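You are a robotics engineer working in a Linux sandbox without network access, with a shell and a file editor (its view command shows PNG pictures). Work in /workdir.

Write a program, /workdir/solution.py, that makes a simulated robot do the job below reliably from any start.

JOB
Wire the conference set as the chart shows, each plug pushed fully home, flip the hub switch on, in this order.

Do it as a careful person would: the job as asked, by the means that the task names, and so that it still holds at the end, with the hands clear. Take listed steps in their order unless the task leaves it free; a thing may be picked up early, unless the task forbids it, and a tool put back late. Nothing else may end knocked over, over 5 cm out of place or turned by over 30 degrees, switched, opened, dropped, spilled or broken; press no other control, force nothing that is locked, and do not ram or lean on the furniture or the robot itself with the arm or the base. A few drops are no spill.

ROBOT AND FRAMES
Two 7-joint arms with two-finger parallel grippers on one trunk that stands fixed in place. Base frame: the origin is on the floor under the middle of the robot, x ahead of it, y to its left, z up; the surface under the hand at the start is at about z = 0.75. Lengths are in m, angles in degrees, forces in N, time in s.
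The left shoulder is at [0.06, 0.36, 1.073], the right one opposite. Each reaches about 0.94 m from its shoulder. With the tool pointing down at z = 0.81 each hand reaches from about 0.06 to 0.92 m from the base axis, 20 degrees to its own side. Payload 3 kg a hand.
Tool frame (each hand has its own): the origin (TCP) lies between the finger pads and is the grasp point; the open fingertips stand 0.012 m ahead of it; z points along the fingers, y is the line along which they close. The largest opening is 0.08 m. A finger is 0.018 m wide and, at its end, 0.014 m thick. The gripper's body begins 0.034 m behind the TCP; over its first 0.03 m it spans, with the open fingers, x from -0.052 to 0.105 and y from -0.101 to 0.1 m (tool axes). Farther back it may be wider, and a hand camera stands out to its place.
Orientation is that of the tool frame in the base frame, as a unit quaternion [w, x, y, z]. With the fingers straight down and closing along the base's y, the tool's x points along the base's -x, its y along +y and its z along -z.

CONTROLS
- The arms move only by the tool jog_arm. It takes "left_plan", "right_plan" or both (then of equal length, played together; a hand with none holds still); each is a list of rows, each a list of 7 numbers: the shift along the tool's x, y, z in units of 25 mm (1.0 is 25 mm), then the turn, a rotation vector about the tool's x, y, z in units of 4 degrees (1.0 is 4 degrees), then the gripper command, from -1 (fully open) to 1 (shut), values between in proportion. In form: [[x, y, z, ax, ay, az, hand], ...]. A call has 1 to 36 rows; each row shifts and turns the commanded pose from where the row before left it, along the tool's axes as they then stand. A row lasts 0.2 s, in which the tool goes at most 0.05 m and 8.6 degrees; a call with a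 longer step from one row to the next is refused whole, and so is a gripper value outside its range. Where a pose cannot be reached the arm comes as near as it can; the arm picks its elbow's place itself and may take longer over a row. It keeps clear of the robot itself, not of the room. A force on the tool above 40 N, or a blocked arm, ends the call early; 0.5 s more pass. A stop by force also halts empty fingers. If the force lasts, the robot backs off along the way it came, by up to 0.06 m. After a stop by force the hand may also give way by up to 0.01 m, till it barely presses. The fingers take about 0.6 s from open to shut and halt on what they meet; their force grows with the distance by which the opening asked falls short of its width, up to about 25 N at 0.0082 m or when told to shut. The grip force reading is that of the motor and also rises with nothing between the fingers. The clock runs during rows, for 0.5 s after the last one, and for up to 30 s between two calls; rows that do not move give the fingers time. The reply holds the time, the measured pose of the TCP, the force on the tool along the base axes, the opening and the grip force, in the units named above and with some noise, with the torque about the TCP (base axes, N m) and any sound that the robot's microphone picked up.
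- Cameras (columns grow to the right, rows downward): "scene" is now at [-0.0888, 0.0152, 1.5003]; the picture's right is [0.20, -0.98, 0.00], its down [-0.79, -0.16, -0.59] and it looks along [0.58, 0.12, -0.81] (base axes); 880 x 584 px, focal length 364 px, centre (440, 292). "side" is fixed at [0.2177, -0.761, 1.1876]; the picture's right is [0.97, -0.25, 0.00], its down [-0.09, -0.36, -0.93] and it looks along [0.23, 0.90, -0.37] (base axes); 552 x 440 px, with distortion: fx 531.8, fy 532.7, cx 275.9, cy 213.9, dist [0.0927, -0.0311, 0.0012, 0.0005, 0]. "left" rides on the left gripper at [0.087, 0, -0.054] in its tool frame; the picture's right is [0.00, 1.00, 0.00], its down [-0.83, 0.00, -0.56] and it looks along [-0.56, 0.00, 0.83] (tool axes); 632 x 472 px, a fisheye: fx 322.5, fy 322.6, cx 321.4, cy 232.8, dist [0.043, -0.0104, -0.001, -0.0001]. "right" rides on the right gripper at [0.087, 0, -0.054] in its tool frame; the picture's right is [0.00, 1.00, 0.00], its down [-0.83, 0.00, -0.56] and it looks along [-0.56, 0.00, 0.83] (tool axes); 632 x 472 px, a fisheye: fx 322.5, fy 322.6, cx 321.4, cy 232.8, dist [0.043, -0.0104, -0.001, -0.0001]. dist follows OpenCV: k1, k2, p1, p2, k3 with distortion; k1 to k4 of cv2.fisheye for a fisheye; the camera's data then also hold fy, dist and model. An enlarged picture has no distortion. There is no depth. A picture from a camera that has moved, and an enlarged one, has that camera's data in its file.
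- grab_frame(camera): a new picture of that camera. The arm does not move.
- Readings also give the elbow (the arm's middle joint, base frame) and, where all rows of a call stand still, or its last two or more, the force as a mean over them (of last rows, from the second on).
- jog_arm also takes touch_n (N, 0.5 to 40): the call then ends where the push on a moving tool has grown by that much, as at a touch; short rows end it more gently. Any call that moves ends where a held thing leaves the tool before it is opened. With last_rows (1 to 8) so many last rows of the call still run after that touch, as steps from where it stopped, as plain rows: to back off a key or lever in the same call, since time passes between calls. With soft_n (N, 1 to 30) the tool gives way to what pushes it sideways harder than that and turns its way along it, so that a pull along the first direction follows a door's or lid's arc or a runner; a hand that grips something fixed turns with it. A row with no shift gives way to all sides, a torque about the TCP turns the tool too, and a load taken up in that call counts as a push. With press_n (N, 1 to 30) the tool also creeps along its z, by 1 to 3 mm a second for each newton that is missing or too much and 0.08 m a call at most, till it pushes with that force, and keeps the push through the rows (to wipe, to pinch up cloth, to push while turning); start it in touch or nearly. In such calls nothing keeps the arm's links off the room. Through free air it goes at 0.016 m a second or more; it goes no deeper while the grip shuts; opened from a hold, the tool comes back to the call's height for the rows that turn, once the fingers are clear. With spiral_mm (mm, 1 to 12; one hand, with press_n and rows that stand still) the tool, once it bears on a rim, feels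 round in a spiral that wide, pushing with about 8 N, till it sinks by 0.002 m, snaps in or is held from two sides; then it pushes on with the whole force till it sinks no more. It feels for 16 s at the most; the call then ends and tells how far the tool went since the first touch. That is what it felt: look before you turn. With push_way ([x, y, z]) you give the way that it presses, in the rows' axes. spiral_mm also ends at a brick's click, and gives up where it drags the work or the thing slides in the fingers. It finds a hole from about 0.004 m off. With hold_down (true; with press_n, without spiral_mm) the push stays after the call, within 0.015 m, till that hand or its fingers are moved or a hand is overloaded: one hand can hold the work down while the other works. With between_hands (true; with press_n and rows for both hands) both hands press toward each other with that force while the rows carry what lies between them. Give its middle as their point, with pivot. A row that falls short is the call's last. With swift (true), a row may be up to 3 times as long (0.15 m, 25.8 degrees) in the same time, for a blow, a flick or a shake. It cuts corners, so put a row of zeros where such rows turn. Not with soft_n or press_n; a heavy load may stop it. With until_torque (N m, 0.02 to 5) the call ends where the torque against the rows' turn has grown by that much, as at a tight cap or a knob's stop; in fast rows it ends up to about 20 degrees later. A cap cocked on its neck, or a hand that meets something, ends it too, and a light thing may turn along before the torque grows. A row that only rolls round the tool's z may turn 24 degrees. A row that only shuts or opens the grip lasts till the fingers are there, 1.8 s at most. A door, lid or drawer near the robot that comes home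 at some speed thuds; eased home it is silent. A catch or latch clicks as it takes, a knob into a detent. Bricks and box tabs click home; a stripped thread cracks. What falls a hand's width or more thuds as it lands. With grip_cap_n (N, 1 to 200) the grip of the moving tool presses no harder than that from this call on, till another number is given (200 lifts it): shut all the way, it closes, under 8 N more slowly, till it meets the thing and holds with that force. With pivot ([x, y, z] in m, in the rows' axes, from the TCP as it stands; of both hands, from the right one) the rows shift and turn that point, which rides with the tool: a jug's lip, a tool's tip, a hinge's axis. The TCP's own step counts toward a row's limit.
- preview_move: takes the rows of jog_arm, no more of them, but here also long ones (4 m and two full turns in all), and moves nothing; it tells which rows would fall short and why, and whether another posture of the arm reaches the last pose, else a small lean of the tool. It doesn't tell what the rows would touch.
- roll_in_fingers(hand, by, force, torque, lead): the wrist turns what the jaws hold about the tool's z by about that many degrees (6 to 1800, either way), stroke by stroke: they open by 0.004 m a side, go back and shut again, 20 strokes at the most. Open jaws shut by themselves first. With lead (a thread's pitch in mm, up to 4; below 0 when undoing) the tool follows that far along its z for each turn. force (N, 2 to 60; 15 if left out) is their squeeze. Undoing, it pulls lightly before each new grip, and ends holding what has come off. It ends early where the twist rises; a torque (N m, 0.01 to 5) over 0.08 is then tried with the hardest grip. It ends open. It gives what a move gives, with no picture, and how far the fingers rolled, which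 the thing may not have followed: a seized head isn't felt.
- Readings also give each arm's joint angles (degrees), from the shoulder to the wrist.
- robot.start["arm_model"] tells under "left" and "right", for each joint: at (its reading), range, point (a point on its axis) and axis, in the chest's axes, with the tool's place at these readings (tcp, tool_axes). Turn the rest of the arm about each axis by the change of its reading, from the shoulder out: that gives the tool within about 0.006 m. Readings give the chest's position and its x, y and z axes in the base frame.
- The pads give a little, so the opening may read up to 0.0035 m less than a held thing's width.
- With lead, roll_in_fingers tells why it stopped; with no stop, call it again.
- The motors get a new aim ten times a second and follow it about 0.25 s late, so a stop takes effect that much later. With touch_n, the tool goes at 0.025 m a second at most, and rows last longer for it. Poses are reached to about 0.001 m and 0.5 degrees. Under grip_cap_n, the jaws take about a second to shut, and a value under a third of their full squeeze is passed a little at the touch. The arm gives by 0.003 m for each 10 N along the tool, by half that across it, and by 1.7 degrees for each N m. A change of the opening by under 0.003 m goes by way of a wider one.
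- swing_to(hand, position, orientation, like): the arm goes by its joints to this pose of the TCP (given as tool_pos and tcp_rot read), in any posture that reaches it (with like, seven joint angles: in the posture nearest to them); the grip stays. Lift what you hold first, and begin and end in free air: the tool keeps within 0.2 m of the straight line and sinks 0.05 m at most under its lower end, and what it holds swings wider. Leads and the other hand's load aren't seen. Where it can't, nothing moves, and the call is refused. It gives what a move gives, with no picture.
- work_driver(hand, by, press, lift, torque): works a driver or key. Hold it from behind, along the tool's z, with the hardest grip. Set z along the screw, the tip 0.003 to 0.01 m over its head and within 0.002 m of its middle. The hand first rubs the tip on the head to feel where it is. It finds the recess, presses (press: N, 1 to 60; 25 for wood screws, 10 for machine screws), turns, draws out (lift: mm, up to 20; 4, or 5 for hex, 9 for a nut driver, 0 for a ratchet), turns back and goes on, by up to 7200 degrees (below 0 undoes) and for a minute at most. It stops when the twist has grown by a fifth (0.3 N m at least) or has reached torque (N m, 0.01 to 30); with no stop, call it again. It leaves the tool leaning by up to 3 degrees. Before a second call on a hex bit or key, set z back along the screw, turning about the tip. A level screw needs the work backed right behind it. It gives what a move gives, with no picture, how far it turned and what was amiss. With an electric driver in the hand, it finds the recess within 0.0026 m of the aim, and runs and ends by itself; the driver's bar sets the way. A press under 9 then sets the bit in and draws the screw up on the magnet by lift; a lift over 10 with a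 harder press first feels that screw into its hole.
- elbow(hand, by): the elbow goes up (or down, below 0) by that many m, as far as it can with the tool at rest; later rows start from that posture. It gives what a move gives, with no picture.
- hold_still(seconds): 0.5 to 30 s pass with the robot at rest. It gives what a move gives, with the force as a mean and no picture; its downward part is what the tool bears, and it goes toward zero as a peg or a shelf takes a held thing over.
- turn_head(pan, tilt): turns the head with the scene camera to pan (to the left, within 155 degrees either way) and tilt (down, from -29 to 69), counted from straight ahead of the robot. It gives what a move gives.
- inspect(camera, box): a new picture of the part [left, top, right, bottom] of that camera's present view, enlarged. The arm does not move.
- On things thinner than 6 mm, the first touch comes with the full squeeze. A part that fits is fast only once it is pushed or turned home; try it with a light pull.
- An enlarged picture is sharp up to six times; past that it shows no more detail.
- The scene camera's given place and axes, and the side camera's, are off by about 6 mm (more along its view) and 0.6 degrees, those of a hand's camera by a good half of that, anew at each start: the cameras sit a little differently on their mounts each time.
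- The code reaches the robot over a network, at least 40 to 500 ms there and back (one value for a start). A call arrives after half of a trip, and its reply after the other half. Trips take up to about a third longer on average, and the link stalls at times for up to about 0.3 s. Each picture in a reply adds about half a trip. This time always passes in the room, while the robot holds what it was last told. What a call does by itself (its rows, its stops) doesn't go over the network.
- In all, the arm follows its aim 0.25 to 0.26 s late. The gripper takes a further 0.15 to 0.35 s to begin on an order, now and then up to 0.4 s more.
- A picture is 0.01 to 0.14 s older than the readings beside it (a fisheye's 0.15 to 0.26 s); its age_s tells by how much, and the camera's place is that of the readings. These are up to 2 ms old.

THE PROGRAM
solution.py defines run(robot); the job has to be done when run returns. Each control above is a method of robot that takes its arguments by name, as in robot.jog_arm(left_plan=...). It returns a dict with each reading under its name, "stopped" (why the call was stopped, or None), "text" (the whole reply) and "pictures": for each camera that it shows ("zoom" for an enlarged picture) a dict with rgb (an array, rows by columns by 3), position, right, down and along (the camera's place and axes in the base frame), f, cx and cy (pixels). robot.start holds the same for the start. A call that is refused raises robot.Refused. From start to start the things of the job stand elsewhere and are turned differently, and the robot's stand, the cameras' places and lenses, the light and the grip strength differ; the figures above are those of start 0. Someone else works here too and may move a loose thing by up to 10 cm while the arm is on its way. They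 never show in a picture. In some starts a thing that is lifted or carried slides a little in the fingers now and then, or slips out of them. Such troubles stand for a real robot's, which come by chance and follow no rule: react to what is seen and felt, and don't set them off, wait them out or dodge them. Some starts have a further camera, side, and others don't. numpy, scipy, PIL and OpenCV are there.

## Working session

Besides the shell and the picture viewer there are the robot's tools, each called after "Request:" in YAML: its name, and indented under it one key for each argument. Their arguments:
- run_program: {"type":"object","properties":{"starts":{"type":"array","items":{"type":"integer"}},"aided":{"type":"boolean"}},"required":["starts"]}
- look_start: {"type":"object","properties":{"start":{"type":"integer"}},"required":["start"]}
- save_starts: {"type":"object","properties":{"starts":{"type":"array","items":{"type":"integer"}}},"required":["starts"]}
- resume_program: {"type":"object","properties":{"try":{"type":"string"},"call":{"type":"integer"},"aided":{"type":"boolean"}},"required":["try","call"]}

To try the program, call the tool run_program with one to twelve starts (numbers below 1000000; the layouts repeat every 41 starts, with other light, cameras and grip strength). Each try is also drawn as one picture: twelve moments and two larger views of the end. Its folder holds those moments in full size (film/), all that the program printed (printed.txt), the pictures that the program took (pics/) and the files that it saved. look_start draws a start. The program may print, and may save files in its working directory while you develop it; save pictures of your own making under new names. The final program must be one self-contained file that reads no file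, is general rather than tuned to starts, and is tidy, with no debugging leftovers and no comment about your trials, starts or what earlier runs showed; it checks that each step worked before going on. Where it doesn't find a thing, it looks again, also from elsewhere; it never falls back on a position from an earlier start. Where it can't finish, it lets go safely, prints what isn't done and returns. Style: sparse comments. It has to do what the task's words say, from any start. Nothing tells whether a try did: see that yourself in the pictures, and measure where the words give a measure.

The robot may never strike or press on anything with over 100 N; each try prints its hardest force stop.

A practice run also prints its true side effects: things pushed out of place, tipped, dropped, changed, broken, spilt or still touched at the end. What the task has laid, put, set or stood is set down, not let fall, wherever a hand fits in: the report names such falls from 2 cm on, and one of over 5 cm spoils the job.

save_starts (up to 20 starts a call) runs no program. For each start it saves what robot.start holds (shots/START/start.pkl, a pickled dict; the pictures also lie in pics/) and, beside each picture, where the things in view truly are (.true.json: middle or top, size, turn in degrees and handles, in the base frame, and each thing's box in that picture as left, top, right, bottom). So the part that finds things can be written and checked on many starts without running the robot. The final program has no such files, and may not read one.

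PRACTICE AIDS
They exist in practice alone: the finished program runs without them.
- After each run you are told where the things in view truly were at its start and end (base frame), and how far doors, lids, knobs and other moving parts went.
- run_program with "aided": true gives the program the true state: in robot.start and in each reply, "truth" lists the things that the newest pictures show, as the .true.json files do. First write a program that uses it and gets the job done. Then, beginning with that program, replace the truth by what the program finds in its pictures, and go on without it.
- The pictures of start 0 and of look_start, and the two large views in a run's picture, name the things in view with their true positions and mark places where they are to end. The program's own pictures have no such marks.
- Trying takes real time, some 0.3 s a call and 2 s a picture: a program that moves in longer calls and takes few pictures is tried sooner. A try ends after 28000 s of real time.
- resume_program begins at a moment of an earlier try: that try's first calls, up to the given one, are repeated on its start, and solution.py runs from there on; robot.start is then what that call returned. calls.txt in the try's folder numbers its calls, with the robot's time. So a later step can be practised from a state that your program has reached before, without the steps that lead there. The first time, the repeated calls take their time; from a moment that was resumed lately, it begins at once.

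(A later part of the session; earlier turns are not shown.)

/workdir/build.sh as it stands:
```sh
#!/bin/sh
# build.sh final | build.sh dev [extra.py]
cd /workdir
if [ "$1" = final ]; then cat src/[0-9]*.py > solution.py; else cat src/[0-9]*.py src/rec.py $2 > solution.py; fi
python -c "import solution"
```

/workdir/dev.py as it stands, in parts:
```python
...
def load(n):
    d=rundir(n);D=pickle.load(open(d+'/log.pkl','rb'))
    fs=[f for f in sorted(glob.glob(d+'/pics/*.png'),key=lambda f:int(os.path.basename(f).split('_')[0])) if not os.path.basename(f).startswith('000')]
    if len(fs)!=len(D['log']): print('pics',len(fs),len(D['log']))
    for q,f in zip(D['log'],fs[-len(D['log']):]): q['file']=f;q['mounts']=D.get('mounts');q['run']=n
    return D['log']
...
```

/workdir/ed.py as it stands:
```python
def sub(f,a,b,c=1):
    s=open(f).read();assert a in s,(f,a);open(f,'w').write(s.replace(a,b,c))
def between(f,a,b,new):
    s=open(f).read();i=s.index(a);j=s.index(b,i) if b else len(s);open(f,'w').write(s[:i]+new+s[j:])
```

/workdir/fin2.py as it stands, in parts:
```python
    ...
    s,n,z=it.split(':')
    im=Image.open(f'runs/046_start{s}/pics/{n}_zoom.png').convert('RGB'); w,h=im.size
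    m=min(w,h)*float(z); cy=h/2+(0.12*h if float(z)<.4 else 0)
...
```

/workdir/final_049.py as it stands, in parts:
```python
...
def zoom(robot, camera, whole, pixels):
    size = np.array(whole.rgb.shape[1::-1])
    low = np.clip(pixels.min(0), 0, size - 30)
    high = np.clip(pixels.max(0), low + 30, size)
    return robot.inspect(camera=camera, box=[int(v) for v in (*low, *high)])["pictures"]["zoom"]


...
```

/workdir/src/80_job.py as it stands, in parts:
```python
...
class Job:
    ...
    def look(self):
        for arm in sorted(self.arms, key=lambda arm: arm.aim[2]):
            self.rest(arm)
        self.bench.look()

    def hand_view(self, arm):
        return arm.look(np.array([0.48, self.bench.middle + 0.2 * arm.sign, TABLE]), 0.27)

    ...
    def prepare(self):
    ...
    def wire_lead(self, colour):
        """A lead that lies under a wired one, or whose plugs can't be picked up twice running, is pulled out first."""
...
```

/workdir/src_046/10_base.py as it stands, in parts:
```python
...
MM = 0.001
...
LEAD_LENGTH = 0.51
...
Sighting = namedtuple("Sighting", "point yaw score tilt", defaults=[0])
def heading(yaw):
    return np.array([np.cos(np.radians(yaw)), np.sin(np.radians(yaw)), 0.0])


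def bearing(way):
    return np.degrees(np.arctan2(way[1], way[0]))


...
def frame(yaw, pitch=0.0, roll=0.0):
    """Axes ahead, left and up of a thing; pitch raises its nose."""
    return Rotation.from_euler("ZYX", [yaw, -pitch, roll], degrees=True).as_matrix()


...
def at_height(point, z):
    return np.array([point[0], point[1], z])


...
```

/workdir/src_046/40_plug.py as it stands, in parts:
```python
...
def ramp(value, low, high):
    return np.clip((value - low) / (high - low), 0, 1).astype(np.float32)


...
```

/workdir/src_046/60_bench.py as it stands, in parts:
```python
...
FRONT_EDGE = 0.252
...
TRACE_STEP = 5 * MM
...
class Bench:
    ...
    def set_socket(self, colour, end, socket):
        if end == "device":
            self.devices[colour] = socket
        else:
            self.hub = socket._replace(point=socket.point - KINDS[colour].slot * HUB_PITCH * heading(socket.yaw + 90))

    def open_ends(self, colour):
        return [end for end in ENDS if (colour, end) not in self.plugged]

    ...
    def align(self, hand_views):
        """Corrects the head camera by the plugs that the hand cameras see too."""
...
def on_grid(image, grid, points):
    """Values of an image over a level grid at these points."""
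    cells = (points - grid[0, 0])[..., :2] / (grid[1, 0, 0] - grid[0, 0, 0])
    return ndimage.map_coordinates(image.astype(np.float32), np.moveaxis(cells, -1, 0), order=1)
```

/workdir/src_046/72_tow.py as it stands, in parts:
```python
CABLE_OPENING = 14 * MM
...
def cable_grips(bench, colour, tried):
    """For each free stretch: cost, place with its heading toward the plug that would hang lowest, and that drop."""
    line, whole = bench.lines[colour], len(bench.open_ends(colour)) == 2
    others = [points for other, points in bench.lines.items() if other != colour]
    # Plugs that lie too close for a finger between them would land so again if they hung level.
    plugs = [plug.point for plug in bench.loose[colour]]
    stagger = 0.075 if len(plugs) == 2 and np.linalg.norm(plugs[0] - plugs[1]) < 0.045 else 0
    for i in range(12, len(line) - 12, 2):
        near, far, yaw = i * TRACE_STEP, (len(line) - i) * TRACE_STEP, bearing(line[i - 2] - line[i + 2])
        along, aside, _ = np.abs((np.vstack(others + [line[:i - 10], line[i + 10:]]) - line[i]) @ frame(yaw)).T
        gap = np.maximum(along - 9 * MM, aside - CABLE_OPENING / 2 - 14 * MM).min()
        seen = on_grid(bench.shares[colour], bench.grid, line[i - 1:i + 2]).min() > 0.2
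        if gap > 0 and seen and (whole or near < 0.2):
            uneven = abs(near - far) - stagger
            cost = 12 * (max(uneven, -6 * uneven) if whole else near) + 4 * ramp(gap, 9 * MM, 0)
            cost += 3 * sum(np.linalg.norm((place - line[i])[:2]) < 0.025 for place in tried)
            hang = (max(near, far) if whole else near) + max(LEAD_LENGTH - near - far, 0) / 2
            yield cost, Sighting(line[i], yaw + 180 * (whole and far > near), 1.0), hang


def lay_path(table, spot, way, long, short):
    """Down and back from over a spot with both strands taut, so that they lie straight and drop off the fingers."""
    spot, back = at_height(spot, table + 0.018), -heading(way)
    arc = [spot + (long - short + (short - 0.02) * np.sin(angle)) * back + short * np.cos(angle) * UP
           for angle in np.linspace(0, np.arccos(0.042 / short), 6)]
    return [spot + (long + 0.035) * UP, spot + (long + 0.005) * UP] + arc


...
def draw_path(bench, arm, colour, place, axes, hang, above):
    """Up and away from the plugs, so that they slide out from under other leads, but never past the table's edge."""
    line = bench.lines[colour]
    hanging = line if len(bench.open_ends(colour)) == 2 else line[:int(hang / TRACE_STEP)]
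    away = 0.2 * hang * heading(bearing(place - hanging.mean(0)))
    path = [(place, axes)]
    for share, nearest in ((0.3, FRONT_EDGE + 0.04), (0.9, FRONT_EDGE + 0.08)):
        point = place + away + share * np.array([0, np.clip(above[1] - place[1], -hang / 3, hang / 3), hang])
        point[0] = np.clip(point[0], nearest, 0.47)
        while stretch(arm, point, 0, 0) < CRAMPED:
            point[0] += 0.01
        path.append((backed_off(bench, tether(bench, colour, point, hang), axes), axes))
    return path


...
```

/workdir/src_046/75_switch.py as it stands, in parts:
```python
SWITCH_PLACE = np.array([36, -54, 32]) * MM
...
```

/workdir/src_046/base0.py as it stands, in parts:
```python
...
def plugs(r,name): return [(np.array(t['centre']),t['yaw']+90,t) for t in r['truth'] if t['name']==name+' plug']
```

```bash
cd /workdir && cp -r src src_049; cat > fin4.py <<'E'
import sys,glob
from PIL import Image, ImageDraw
import numpy as np
run=sys.argv[1]; a,b=int(sys.argv[2]),int(sys.argv[3])
fs=[f for f in sorted(glob.glob(f'runs/{run}/pics/*zoom.png')) if a<=int(f[-12:-9])<=b]
H=int(sys.argv[4]) if len(sys.argv)>4 else 230
ims=[]
for f in fs:
    im=Image.open(f).convert('RGB'); w,h=im.size
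    c=im.resize((int(w*H/h),H),Image.LANCZOS)
    x=np.asarray(c).astype(float); x=np.clip(x*min(3,230/np.percentile(x,99)),0,255)
    c=Image.fromarray(x.astype('uint8')); ImageDraw.Draw(c).text((2,2),f[-12:-9],fill=(255,255,0)); ims.append(c)
pos=[];x=y=0
for c in ims:
    if x+c.width>1600: x=0;y+=H
    pos.append((x,y));x+=c.width
M=Image.new('RGB',(1600,y+H))
for c,p in zip(ims,pos): M.paste(c,p)
M.save('v/a.png')
E
ls runs/049_start66/pics/*zoom.png | sed 's/.*\///; s/_zoom.png//' | tr '\n' ' '
```

```text
003 007 010 011 012 016 025 033 037 044 052 057 079 083 090 098 101 108 116 119 126 133 137 144 150 155 172 177 185 189 192 196 212 214 218 221 224 229 235 242 246 252 260 262 264 268 270 272 274 276 278 280 282 285 288 292 295 297 300 302 304 306 308 310 313 315 318 321 324 327 329 333 335 337 339 341 343 345 
```

View /workdir/runs/049_start66/film.png

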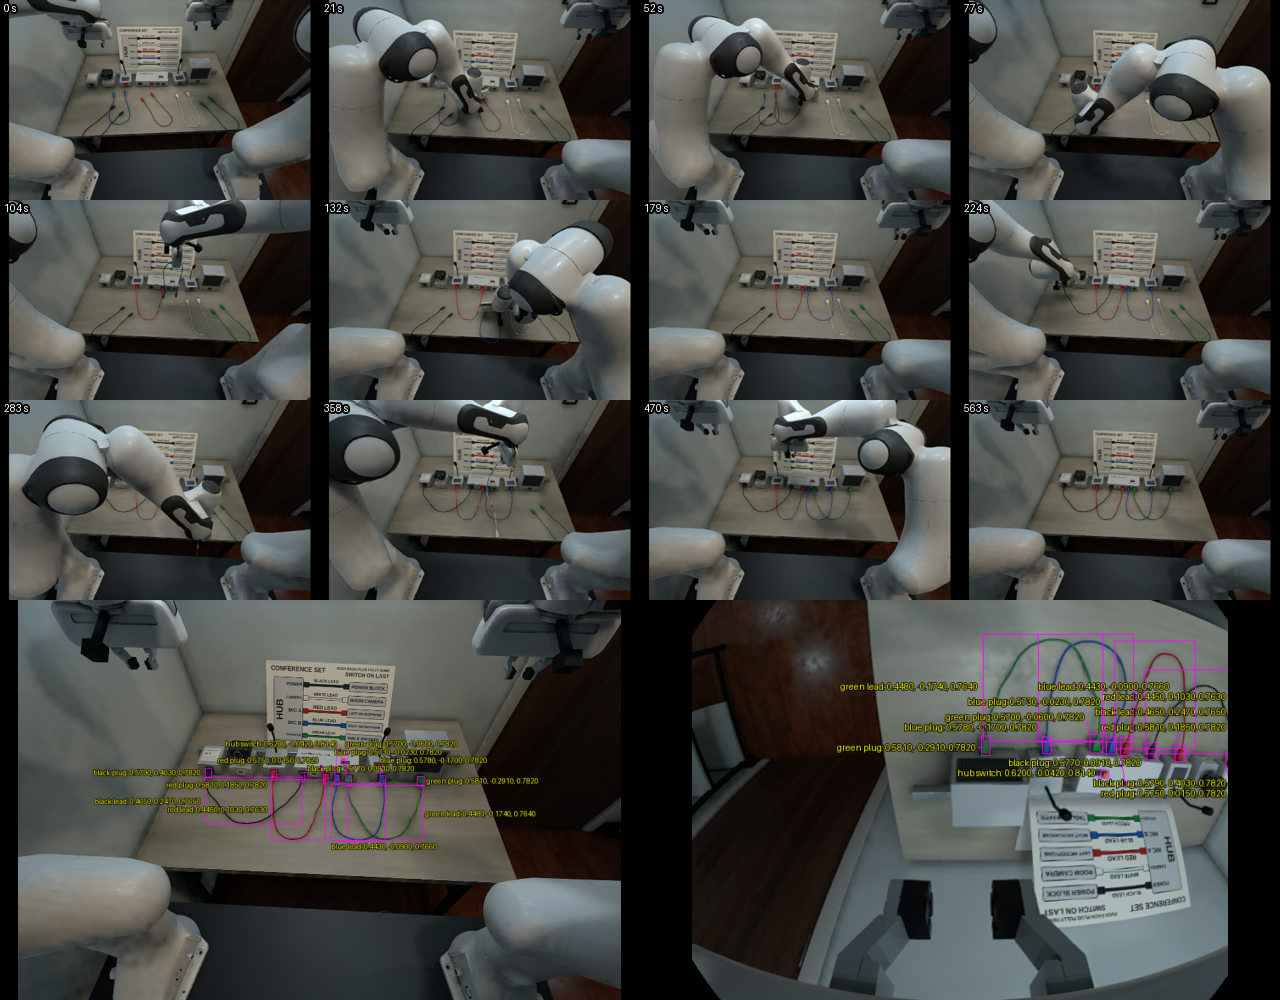

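```bash
cd /workdir && python fin4.py 049_start66 150 229 330; sed -n 128,190p runs/049_start66/calls.txt | tr '\n' ';'; python - <<'E'
from PIL import Image
import numpy as np
a=[Image.open(f'/workdir/runs/049_start66/film/{n}.png').convert('RGB').crop((200,60,520,340)).resize((800,700),Image.LANCZOS) for n in ('08_283s','09_358s')]
M=np.hstack([np.clip(np.asarray(i)*1.8,0,255).astype('uint8') for i in a]);Image.fromarray(M).save('/workdir/v/b.png')
E
```

```text
128 252.2 s jog_arm;129 253.4 s jog_arm;130 261.3 s jog_arm;131 269.1 s jog_arm;132 273.3 s jog_arm;133 280.9 s jog_arm;134 282.5 s jog_arm;135 283.5 s jog_arm;136 284.8 s jog_arm;137 287.6 s swing_to;138 289.5 s swing_to;139 289.6 s inspect;140 293.4 s swing_to;141 297.9 s swing_to;142 299.3 s jog_arm;143 299.4 s inspect;144 302.4 s jog_arm;145 304.6 s jog_arm;146 305.5 s jog_arm;147 306.6 s jog_arm;148 308.0 s jog_arm;149 312.1 s swing_to;150 314.1 s swing_to;151 314.2 s inspect;152 317.6 s swing_to;153 319.1 s jog_arm;154 319.1 s inspect;155 321.1 s jog_arm;156 322.8 s swing_to;157 322.9 s inspect;158 327.5 s swing_to;159 330.2 s swing_to;160 331.6 s jog_arm;161 331.7 s inspect;162 333.6 s jog_arm;163 336.5 s jog_arm;164 337.3 s jog_arm;165 338.6 s jog_arm;166 346.4 s jog_arm;167 354.2 s jog_arm;168 358.2 s jog_arm;169 365.6 s jog_arm;170 367.0 s jog_arm;171 368.0 s jog_arm;172 369.2 s jog_arm;173 371.7 s swing_to;174 373.6 s swing_to;175 373.7 s inspect;176 376.9 s jog_arm;177 377.0 s inspect;178 379.5 s swing_to;179 381.5 s jog_arm;180 381.6 s inspect;181 384.9 s swing_to;182 387.1 s jog_arm;183 387.2 s inspect;184 389.7 s swing_to;185 392.7 s jog_arm;186 392.8 s inspect;187 395.4 s swing_to;188 397.6 s swing_to;189 399.5 s jog_arm;190 399.6 s inspect;
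```

View /workdir/v/a.png

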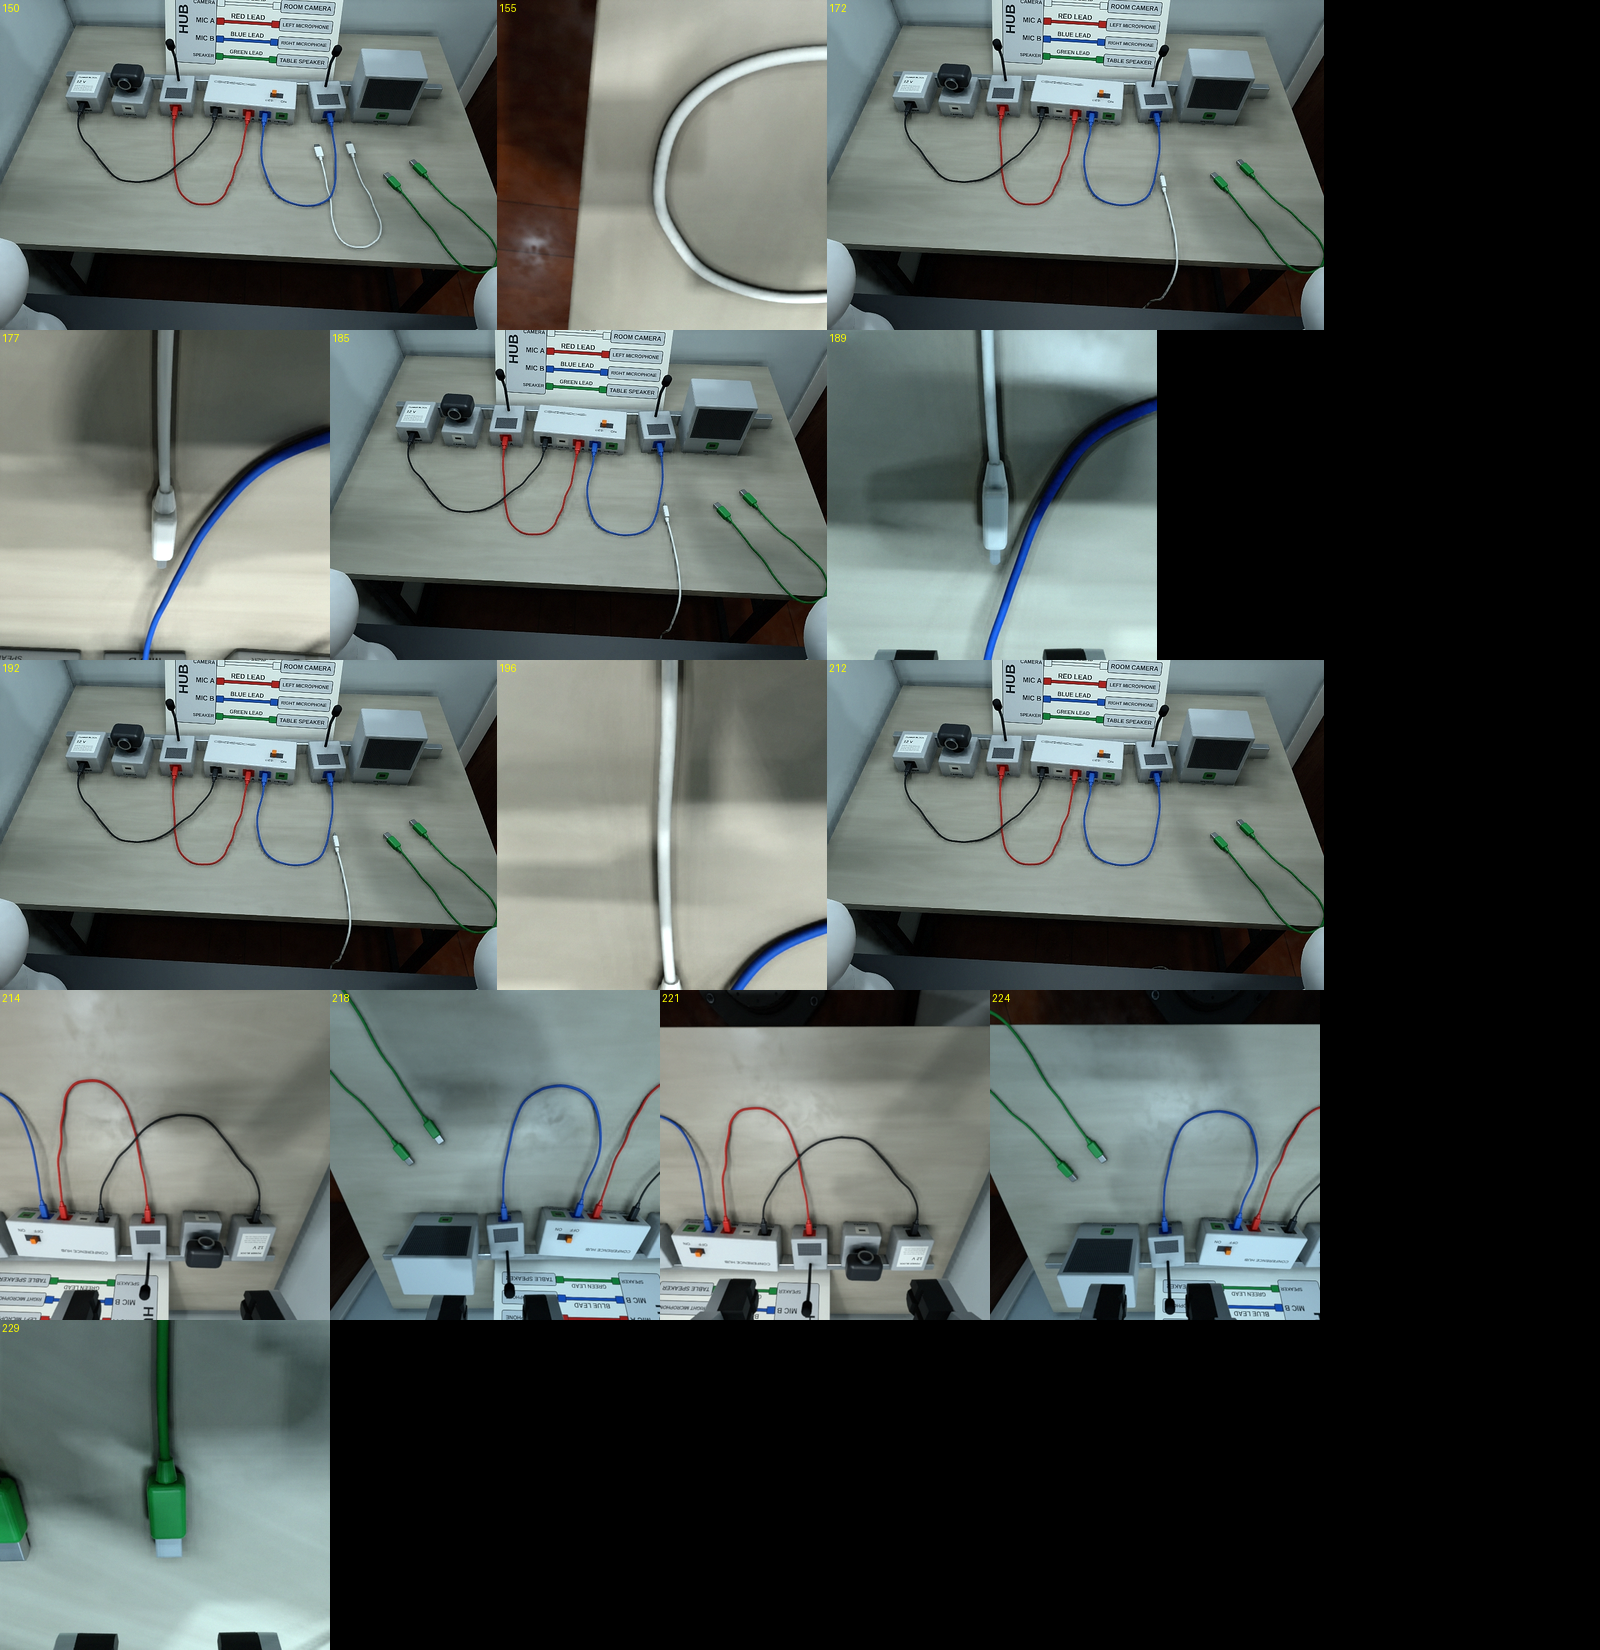

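View /workdir/v/b.png

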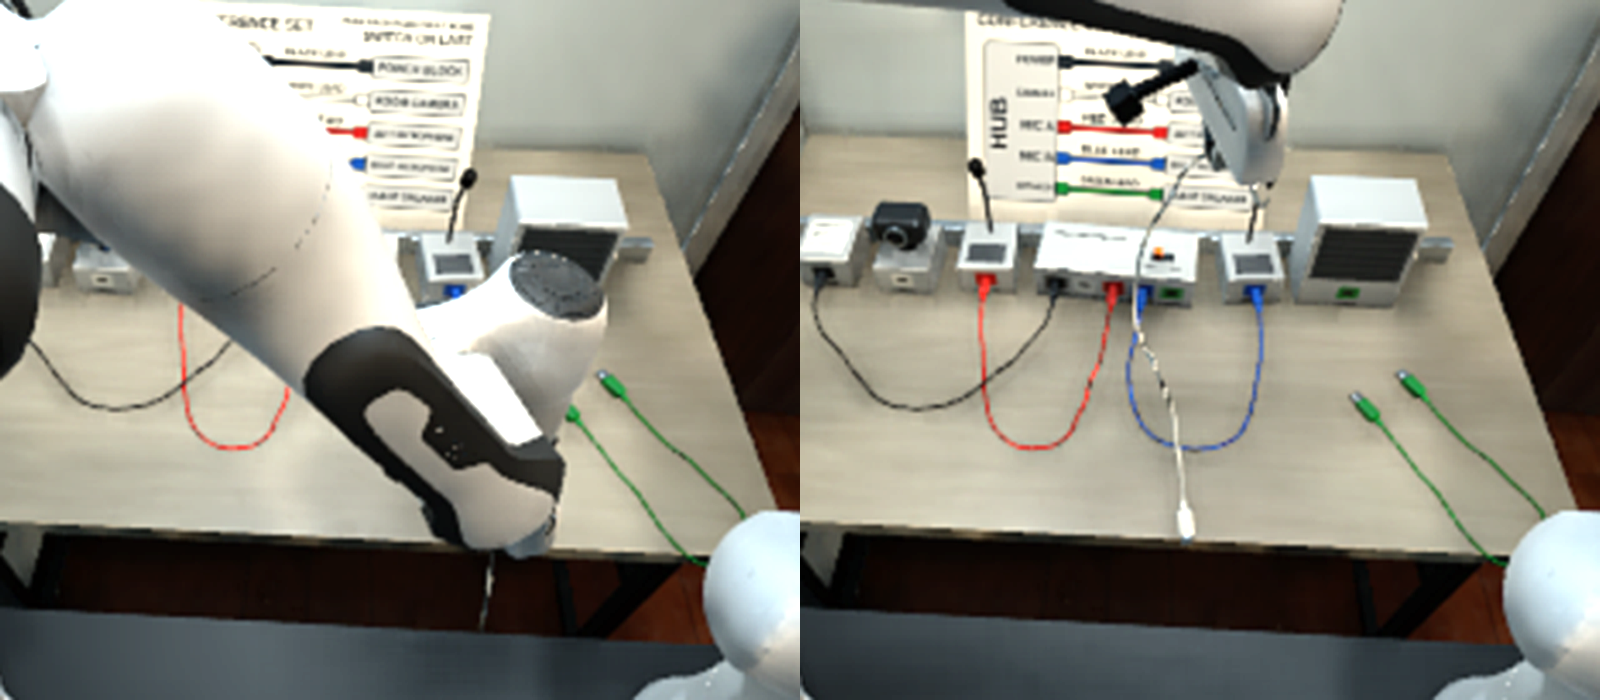

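```bash
cd /workdir && cat > solution.py <<'E'
def run(robot):
    s=robot.start
    print({k:s[k] for k in('clock','left_tool_pos','left_tcp_rot','left_opening')}, s['stopped'])
    robot.inspect(camera='scene',box=[250,60,720,480])
    robot.grab_frame(camera='left')
    robot.grab_frame(camera='right')
E
```

```text
(no output)
```

Request:
resume_program:
  try: "049_start66"
  call: 132
  aided: true

```text
start 66: the program ran to its end; ended at 274 s after 3 calls; force stops 0; side effects: conf white lead is still touched; picture: runs/050_start66/film.png
truly, at the start (base frame, m): black lead middle [0.298, 0.307, 0.752]; black plug middle [0.427, 0.252, 0.756], turned -128.0 degrees; black plug middle [0.382, 0.195, 0.756], turned -128.0 degrees; white lead middle [0.372, -0.201, 0.752]; white plug middle [0.499, -0.144, 0.755], turned -80.0 degrees; white plug middle [0.511, -0.215, 0.755], turned -81.0 degrees; red lead middle [0.377, -0.025, 0.752]; red plug middle [0.477, 0.075, 0.756], turned -60.0 degrees; red plug middle [0.514, 0.013, 0.756], turned -60.0 degrees; blue lead middle [0.398, 0.207, 0.756]; blue plug middle [0.524, 0.26, 0.756], turned -79.0 degrees; blue plug middle [0.538, 0.19, 0.756], turned -79.0 degrees; green lead middle [0.329, -0.395, 0.752]; green plug middle [0.427, -0.294, 0.756], turned -59.0 degrees; green plug middle [0.464, -0.355, 0.756], turned -59.0 degrees; hub switch middle [0.617, -0.041, 0.814], slid to 0.0 (shut 0.0, open 0.012)
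truly, at the end (base frame, m): black lead middle [0.465, 0.247, 0.765]; black plug middle [0.579, 0.403, 0.782], turned -90.0 degrees; black plug middle [0.577, 0.092, 0.782], turned -93.0 degrees; white lead middle [0.49, -0.117, 0.958]; white plug middle [0.421, -0.106, 0.84], turned -70.0 degrees; white plug middle [0.494, -0.161, 0.817], turned -67.0 degrees; red lead middle [0.444, 0.103, 0.763]; red plug middle [0.581, 0.185, 0.782], turned -89.0 degrees; red plug middle [0.574, 0.016, 0.782], turned -94.0 degrees; blue lead middle [0.455, -0.069, 0.806]; blue plug middle [0.571, -0.022, 0.782], turned -94.0 degrees; blue plug middle [0.578, -0.17, 0.782], turned -85.0 degrees; green lead middle [0.329, -0.395, 0.752]; green plug middle [0.427, -0.294, 0.756], turned -59.0 degrees; green plug middle [0.464, -0.355, 0.756], turned -59.0 degrees; hub switch middle [0.618, -0.041, 0.814], slid to 0.0 (shut 0.0, open 0.012)
truly, parts that move: hub switch slides from 0 (shut) to 12 (open) mm: 0 at the start, 0 to 0 on the way, 0 at the end
{'clock': 273.3, 'left_tool_pos': [0.5121, -0.1015, 1.0624], 'left_tcp_rot': [0.0, 0.609, 0.793, 0.0], 'left_opening': 0.0021} None
```

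```bash
cd /workdir && cp final_049.py solution.py && ls runs/050_start66/pics | grep png | tail; python - <<'E'
from PIL import Image
import numpy as np,glob
fs=sorted(glob.glob('/workdir/runs/050_start66/pics/*.png'))[-3:]
a=[Image.open(f).convert('RGB') for f in fs]
a=[i.resize((int(i.width*480/i.height),480),Image.LANCZOS) for i in a]
M=np.hstack([np.clip(np.asarray(i)*1.8,0,255).astype('uint8') for i in a]);Image.fromarray(M).save('/workdir/v/b.png')
E
```

```text
166_zoom.png
167_left.png
168_right.png
```

View /workdir/v/b.png

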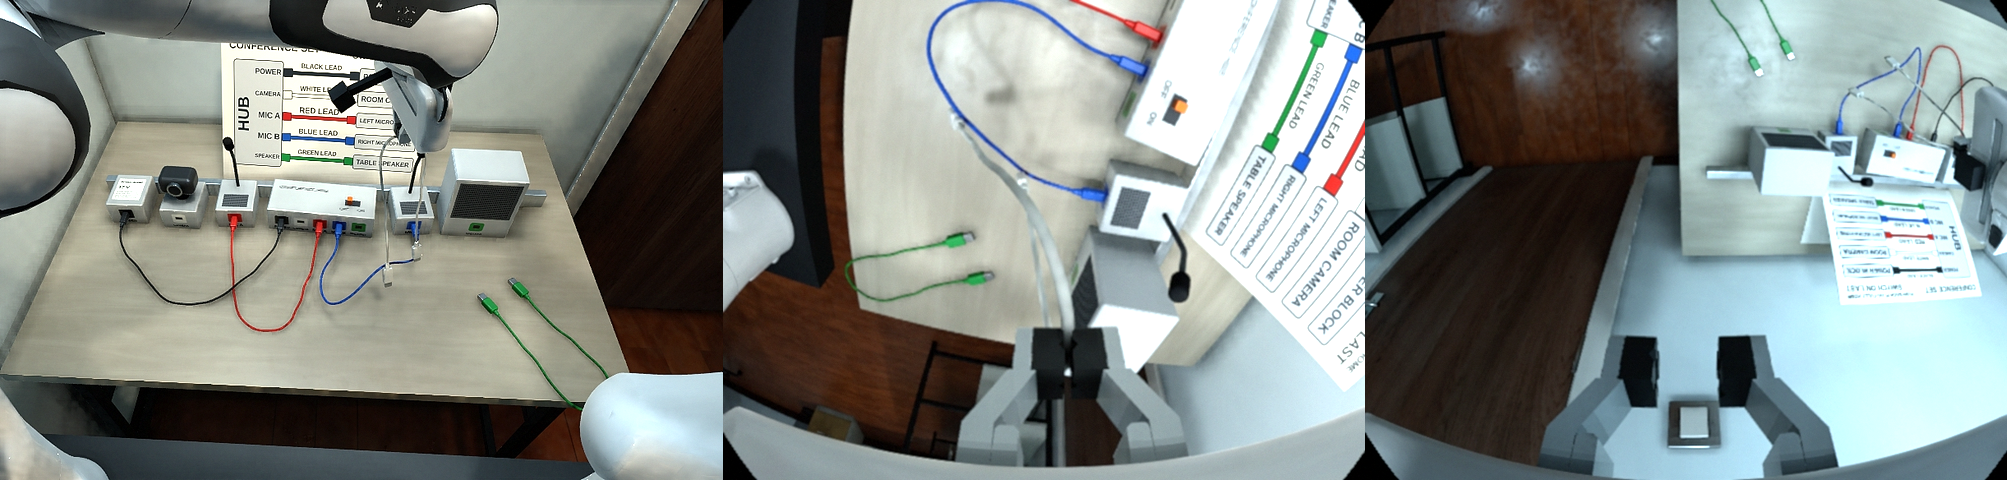

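```bash
cd /workdir && python - <<'E'
from ed import sub,between
f='src/72_tow.py'
sub(f,'''    hanging = line if len(bench.open_ends(colour)) == 2 else line[:int(hang / TRACE_STEP)]
    away = 0.2 * hang * heading(bearing(place - hanging.mean(0)))
    path = [(place, axes)]
    for share, nearest in ((0.3, FRONT_EDGE + 0.04), (0.9, FRONT_EDGE + 0.08)):
        point = place + away + share * np.array([0, np.clip(above[1] - place[1], -hang / 3, hang / 3), hang])
        point[0] = np.clip(point[0], nearest, 0.47)
''','''    hanging = line if whole else line[:int(hang / TRACE_STEP)]
    away = 0.2 * hang * heading(bearing(place - hanging.mean(0)))
    path = [(place, axes)]
    for share, margin, z in ((0.3, 0.04, place[2] + 0.3 * hang), (0.9, 0.08, above[2] + 0.04 * whole)):
        point = at_height(place + away + [0, share * np.clip(above[1] - place[1], -hang / 3, hang / 3), 0], z)
        point[0] = np.clip(point[0], FRONT_EDGE + margin, 0.47)
''')
sub(f,'''past the table's edge."""
    line = bench.lines[colour]
''','''past the table's edge."""
    line, whole = bench.lines[colour], len(bench.open_ends(colour)) == 2
''')
between(f,'    for i in range(12, len(line) - 12, 2):','\n\ndef lay_path','''    # What isn't seen of a lead lies beyond the end that shows no plug.
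    unseen = np.full(2, max(LEAD_LENGTH - len(line) * TRACE_STEP, 0) / 2)
    if whole and len(plugs) == 1:
        unseen *= 2 * np.linalg.norm(line[[0, -1]] - plugs[0], axis=1).argsort()
    for i in range(12, len(line) - 12, 2):
        near, far = np.array([i, len(line) - i]) * TRACE_STEP + unseen
        yaw = bearing(line[i - 2] - line[i + 2])
        along, aside, _ = np.abs((np.vstack(others + [line[:i - 10], line[i + 10:]]) - line[i]) @ frame(yaw)).T
        gap = np.maximum(along - 9 * MM, aside - CABLE_OPENING / 2 - 14 * MM).min()
        seen = on_grid(bench.shares[colour], bench.grid, line[i - 1:i + 2]).min() > 0.2
        if gap > 0 and seen and (whole or i * TRACE_STEP < 0.2):
            uneven = abs(near - far) - stagger
            cost = 12 * (max(uneven, -6 * uneven) if whole else near) + 4 * ramp(gap, 9 * MM, 0)
            cost += 3 * sum(np.linalg.norm((place - line[i])[:2]) < 0.025 for place in tried)
            yield cost, Sighting(line[i], yaw + 180 * (whole and far > near), 1.0), max(near, far * whole)
''')
E
cat > src/x11.py <<'E'

LIMIT_BAD=12
def restore(job):
    job.prepare(); b=job.bench
    for t in job.robot.log[-3]['truth']:
        if 'plug' in t['name'] and t['middle'][2]>0.775 and t['middle'][0]>0.52:
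            c=t['name'].split()[0]; p=np.array(t['middle'])
            end='hub' if abs(p[1]-b.middle)<0.1 else 'device'
            if end=='device': b.set_socket(c,end,Sighting(p+[0.014,0,0],0,1))
            b.plugged.add((c,end)); job.snapped.add((c,end))
    job.look(); print(sorted(b.plugged))
def dev_work(job):
    restore(job)
    job.wire_lead('white')
E
./build.sh dev src/x11.py; awk 'length>120' src/[0-9]*.py; diff src_049/72_tow.py src/72_tow.py | head -70; cat runs/047_start34/pics/278_zoom.true.json 2>/dev/null | head -c 400; ls shots/*/pics/*true.json | head -1 | xargs head -c 500
```

```text
24a25,28
>     # What isn't seen of a lead lies beyond the end that shows no plug.
>     unseen = np.full(2, max(LEAD_LENGTH - len(line) * TRACE_STEP, 0) / 2)
>     if whole and len(plugs) == 1:
>         unseen *= 2 * np.linalg.norm(line[[0, -1]] - plugs[0], axis=1).argsort()
26c30,31
<         near, far, yaw = i * TRACE_STEP, (len(line) - i) * TRACE_STEP, bearing(line[i - 2] - line[i + 2])
---
>         near, far = np.array([i, len(line) - i]) * TRACE_STEP + unseen
>         yaw = bearing(line[i - 2] - line[i + 2])
30c35
<         if gap > 0 and seen and (whole or near < 0.2):
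---
>         if gap > 0 and seen and (whole or i * TRACE_STEP < 0.2):
34,35c39
<             hang = (max(near, far) if whole else near) + max(LEAD_LENGTH - near - far, 0) / 2
<             yield cost, Sighting(line[i], yaw + 180 * (whole and far > near), 1.0), hang
---
>             yield cost, Sighting(line[i], yaw + 180 * (whole and far > near), 1.0), max(near, far * whole)
81,82c85,86
<     line = bench.lines[colour]
<     hanging = line if len(bench.open_ends(colour)) == 2 else line[:int(hang / TRACE_STEP)]
---
>     line, whole = bench.lines[colour], len(bench.open_ends(colour)) == 2
>     hanging = line if whole else line[:int(hang / TRACE_STEP)]
85,87c89,91
<     for share, nearest in ((0.3, FRONT_EDGE + 0.04), (0.9, FRONT_EDGE + 0.08)):
<         point = place + away + share * np.array([0, np.clip(above[1] - place[1], -hang / 3, hang / 3), hang])
<         point[0] = np.clip(point[0], nearest, 0.47)
---
>     for share, margin, z in ((0.3, 0.04, place[2] + 0.3 * hang), (0.9, 0.08, above[2] + 0.04 * whole)):
>         point = at_height(place + away + [0, share * np.clip(above[1] - place[1], -hang / 3, hang / 3), 0], z)
>         point[0] = np.clip(point[0], FRONT_EDGE + margin, 0.47)
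{"time_s": 0.0, "things": [{"name": "black lead", "centre": [0.341, 0.447, 0.752], "corners": [[0.256, 0.464, 0.752], [0.42, 0.356, 0.756], [0.457, 0.418, 0.756], [0.291, 0.52, 0.752]], "top_z": 0.756, "box": [305, -129, 474, 28]}, {"name": "black plug", "centre": [0.475, 0.407, 0.756], "size": [0.012, 0.012, 0.046], "yaw": -121.0, "tilt": 90, "foot_top_z": [0.75, 0.762], "box": [335, 12, 360, 45]}, {"name": "black plug", "centre": [0.438, 0.345, 0.756], "size": [0.012, 0.012, 0.046], "yaw": -12
```

```bash
cd /workdir && sed -i "s/t\['middle'\]/t['centre']/g; s/for t in job.robot.log\[-3\]\['truth'\]:/tr=job.robot.log[-3]['truth']\n    for t in (tr['things'] if isinstance(tr,dict) and 'things' in tr else tr):/" src/x11.py && ./build.sh dev src/x11.py; sed -n 118,127p runs/049_start66/calls.txt | tr '\n' ';'; python - <<'E'
import pickle,sys,solution
sys.modules['__main__'].__dict__.update(solution.__dict__)
d=pickle.load(open('runs/047_start34/log.pkl','rb'));t=d['log'][3]['truth'];print(type(t),str(t)[:300])
E
```

```text
118 230.9 s jog_arm;119 233.3 s jog_arm;120 235.3 s swing_to;121 235.4 s inspect;122 241.6 s swing_to;123 244.4 s swing_to;124 245.8 s jog_arm;125 245.9 s inspect;126 247.7 s jog_arm;127 251.4 s jog_arm;<class 'list'> [{'name': 'black lead', 'centre': [0.298, 0.328, 0.752], 'corners': [[0.21, 0.352, 0.749], [0.224, 0.287, 0.75], [0.415, 0.305, 0.756], [0.408, 0.376, 0.756]], 'top_z': 0.756}, {'name': 'black plug', 'centre': [0.429, 0.378, 0.756], 'size': [0.012, 0.012, 0.046], 'yaw': -84.0, 'tilt': 90, 'foot_top_
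```

Request:
resume_program:
  try: "049_start66"
  call: 139
  aided: true

```text
start 66: the program ran to its end; ended at 291 s after 1 calls; force stops 0; side effects: none; picture: runs/051_start66/film.png
truly, at the start (base frame, m): black lead middle [0.298, 0.307, 0.752]; black plug middle [0.427, 0.252, 0.756], turned -128.0 degrees; black plug middle [0.382, 0.195, 0.756], turned -128.0 degrees; white lead middle [0.372, -0.201, 0.752]; white plug middle [0.499, -0.144, 0.755], turned -80.0 degrees; white plug middle [0.511, -0.215, 0.755], turned -81.0 degrees; red lead middle [0.377, -0.025, 0.752]; red plug middle [0.477, 0.075, 0.756], turned -60.0 degrees; red plug middle [0.514, 0.013, 0.756], turned -60.0 degrees; blue lead middle [0.398, 0.207, 0.756]; blue plug middle [0.524, 0.26, 0.756], turned -79.0 degrees; blue plug middle [0.538, 0.19, 0.756], turned -79.0 degrees; green lead middle [0.329, -0.395, 0.752]; green plug middle [0.427, -0.294, 0.756], turned -59.0 degrees; green plug middle [0.464, -0.355, 0.756], turned -59.0 degrees; hub switch middle [0.617, -0.041, 0.814], slid to 0.0 (shut 0.0, open 0.012)
truly, at the end (base frame, m): black lead middle [0.465, 0.247, 0.765]; black plug middle [0.579, 0.403, 0.782], turned -90.0 degrees; black plug middle [0.577, 0.092, 0.782], turned -93.0 degrees; white lead middle [0.261, -0.182, 0.651]; white plug middle [0.242, -0.178, 0.422], turned -9.0 degrees; white plug middle [0.418, -0.173, 0.758], turned 81.0 degrees; red lead middle [0.444, 0.103, 0.763]; red plug middle [0.581, 0.185, 0.782], turned -89.0 degrees; red plug middle [0.574, 0.016, 0.782], turned -94.0 degrees; blue lead middle [0.442, -0.089, 0.766]; blue plug middle [0.571, -0.022, 0.782], turned -94.0 degrees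; blue plug middle [0.578, -0.17, 0.782], turned -85.0 degrees; green lead middle [0.329, -0.395, 0.752]; green plug middle [0.427, -0.294, 0.756], turned -59.0 degrees; green plug middle [0.464, -0.355, 0.756], turned -59.0 degrees; hub switch middle [0.618, -0.041, 0.814], slid to 0.0 (shut 0.0, open 0.012)
truly, parts that move: hub switch slides from 0 (shut) to 12 (open) mm: 0 at the start, 0 to 0 on the way, 0 at the end
Traceback (most recent call last):
  File "solution.py", line 1930, in run
    dev_work(job) if 'dev_work' in globals() else job.work()
    ~~~~~~~~^^^^^
  File "solution.py", line 1948, in dev_work
    restore(job)
    ~~~~~~~^^^^^
  File "solution.py", line 1938, in restore
    job.prepare(); b=job.bench
    ~~~~~~~~~~~^^
  File "solution.py", line 1444, in prepare
    arm.calibrate() or arm.calibrate()
    ~~~~~~~~~~~~~^^
  File "solution.py", line 657, in calibrate
    mount = fit_mount(self.look(self.position, self.opening / 2 + 0.022).picture, self.opening)
                      ~~~~~~~~~^^^^^^^^^^^^^^^^^^^^^^^^^^^^^^^^^^^^^^^^^
  File "solution.py", line 651, in look
    whole = View(self.robot.start["pictures"][self.side], self.position + self.axes @ self.mount[0],
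                 ~~~~~~~~~~~~~~~~~~~~~~~~~~~~^^^^^^^^^^^
KeyError: 'left'
clock 290.8 calls 1
```

Request:
resume_program:
  try: "049_start66"
  call: 121
  aided: true

```text
start 66: the program ran to its end; ended at 237 s after 1 calls; force stops 0; side effects: none; picture: runs/052_start66/film.png
truly, at the start (base frame, m): black lead middle [0.298, 0.307, 0.752]; black plug middle [0.427, 0.252, 0.756], turned -128.0 degrees; black plug middle [0.382, 0.195, 0.756], turned -128.0 degrees; white lead middle [0.372, -0.201, 0.752]; white plug middle [0.499, -0.144, 0.755], turned -80.0 degrees; white plug middle [0.511, -0.215, 0.755], turned -81.0 degrees; red lead middle [0.377, -0.025, 0.752]; red plug middle [0.477, 0.075, 0.756], turned -60.0 degrees; red plug middle [0.514, 0.013, 0.756], turned -60.0 degrees; blue lead middle [0.398, 0.207, 0.756]; blue plug middle [0.524, 0.26, 0.756], turned -79.0 degrees; blue plug middle [0.538, 0.19, 0.756], turned -79.0 degrees; green lead middle [0.329, -0.395, 0.752]; green plug middle [0.427, -0.294, 0.756], turned -59.0 degrees; green plug middle [0.464, -0.355, 0.756], turned -59.0 degrees; hub switch middle [0.617, -0.041, 0.814], slid to 0.0 (shut 0.0, open 0.012)
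truly, at the end (base frame, m): black lead middle [0.465, 0.247, 0.765]; black plug middle [0.579, 0.403, 0.782], turned -90.0 degrees; black plug middle [0.577, 0.092, 0.782], turned -93.0 degrees; white lead middle [0.372, -0.201, 0.752]; white plug middle [0.499, -0.144, 0.755], turned -80.0 degrees; white plug middle [0.511, -0.215, 0.755], turned -81.0 degrees; red lead middle [0.444, 0.103, 0.763]; red plug middle [0.581, 0.185, 0.782], turned -89.0 degrees; red plug middle [0.574, 0.016, 0.782], turned -94.0 degrees; blue lead middle [0.442, -0.1, 0.766]; blue plug middle [0.571, -0.021, 0.782], turned -95.0 degrees; blue plug middle [0.579, -0.17, 0.782], turned -84.0 degrees; green lead middle [0.329, -0.395, 0.752]; green plug middle [0.427, -0.294, 0.756], turned -59.0 degrees; green plug middle [0.464, -0.355, 0.756], turned -59.0 degrees; hub switch middle [0.618, -0.041, 0.814], slid to 0.0 (shut 0.0, open 0.012)
truly, parts that move: hub switch slides from 0 (shut) to 12 (open) mm: 0 at the start, 0 to 0 on the way, 0 at the end
Traceback (most recent call last):
  File "solution.py", line 1930, in run
    dev_work(job) if 'dev_work' in globals() else job.work()
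    ~~~~~~~~^^^^^
  File "solution.py", line 1948, in dev_work
    restore(job)
    ~~~~~~~^^^^^
  File "solution.py", line 1938, in restore
    job.prepare(); b=job.bench
    ~~~~~~~~~~~^^
  File "solution.py", line 1444, in prepare
    arm.calibrate() or arm.calibrate()
    ~~~~~~~~~~~~~^^
  File "solution.py", line 657, in calibrate
    mount = fit_mount(self.look(self.position, self.opening / 2 + 0.022).picture, self.opening)
                      ~~~~~~~~~^^^^^^^^^^^^^^^^^^^^^^^^^^^^^^^^^^^^^^^^^
  File "solution.py", line 651, in look
    whole = View(self.robot.start["pictures"][self.side], self.position + self.axes @ self.mount[0],
                 ~~~~~~~~~~~~~~~~~~~~~~~~~~~~^^^^^^^^^^^
KeyError: 'left'
clock 236.6 calls 1
```

```bash
cd /workdir && python - <<'E'
from ed import sub
sub('src/x11.py',"    job.prepare(); b=job.bench\n","    for h in ('left','right'): job.robot.start['pictures'][h]=job.robot.grab_frame(camera=h)['pictures'][h]\n    job.prepare(); b=job.bench\n    if not b.hub:\n        p=[t['centre'] for t in job.robot.log[-1]['truth']+job.robot.log[4]['truth'] if t['name']=='hub switch'][0]\n        b.hub=Sighting(np.array(p)-SWITCH_PLACE,0,1);b.look();b.align([job.hand_view(a) for a in job.arms])\n")
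E
./build.sh dev src/x11.py
```

```text
(no output)
```

Request:
resume_program:
  try: "049_start66"
  call: 121
  aided: true

```text
start 66: the program ran to its end; ended at 372 s after 63 calls; force stops 0; side effects: none; picture: runs/053_start66/film.png
truly, at the start (base frame, m): black lead middle [0.298, 0.307, 0.752]; black plug middle [0.427, 0.252, 0.756], turned -128.0 degrees; black plug middle [0.382, 0.195, 0.756], turned -128.0 degrees; white lead middle [0.372, -0.201, 0.752]; white plug middle [0.499, -0.144, 0.755], turned -80.0 degrees; white plug middle [0.511, -0.215, 0.755], turned -81.0 degrees; red lead middle [0.377, -0.025, 0.752]; red plug middle [0.477, 0.075, 0.756], turned -60.0 degrees; red plug middle [0.514, 0.013, 0.756], turned -60.0 degrees; blue lead middle [0.398, 0.207, 0.756]; blue plug middle [0.524, 0.26, 0.756], turned -79.0 degrees; blue plug middle [0.538, 0.19, 0.756], turned -79.0 degrees; green lead middle [0.329, -0.395, 0.752]; green plug middle [0.427, -0.294, 0.756], turned -59.0 degrees; green plug middle [0.464, -0.355, 0.756], turned -59.0 degrees; hub switch middle [0.617, -0.041, 0.814], slid to 0.0 (shut 0.0, open 0.012)
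truly, at the end (base frame, m): black lead middle [0.465, 0.247, 0.765]; black plug middle [0.579, 0.403, 0.782], turned -90.0 degrees; black plug middle [0.577, 0.092, 0.782], turned -93.0 degrees; white lead middle [0.452, 0.182, 0.766]; white plug middle [0.578, 0.292, 0.782], turned -88.0 degrees; white plug middle [0.574, 0.055, 0.783], turned -94.0 degrees; red lead middle [0.444, 0.103, 0.763]; red plug middle [0.581, 0.185, 0.782], turned -89.0 degrees; red plug middle [0.574, 0.016, 0.782], turned -94.0 degrees; blue lead middle [0.443, -0.089, 0.766]; blue plug middle [0.571, -0.022, 0.782], turned -94.0 degrees; blue plug middle [0.578, -0.17, 0.782], turned -85.0 degrees; green lead middle [0.329, -0.395, 0.752]; green plug middle [0.427, -0.294, 0.756], turned -59.0 degrees; green plug middle [0.464, -0.355, 0.756], turned -59.0 degrees; hub switch middle [0.618, -0.041, 0.814], slid to 0.0 (shut 0.0, open 0.012)
truly, parts that move: hub switch slides from 0 (shut) to 12 (open) mm: 0 at the start, 0 to 0 on the way, 0 at the end
[('black', 'device'), ('black', 'hub'), ('blue', 'device'), ('blue', 'hub'), ('red', 'device'), ('red', 'hub')]
26:pull-whi 38:whi in | 55:whi in | Not done: green lead at the device, green lead at the hub, hub switch
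clock 371.6 calls 63
```

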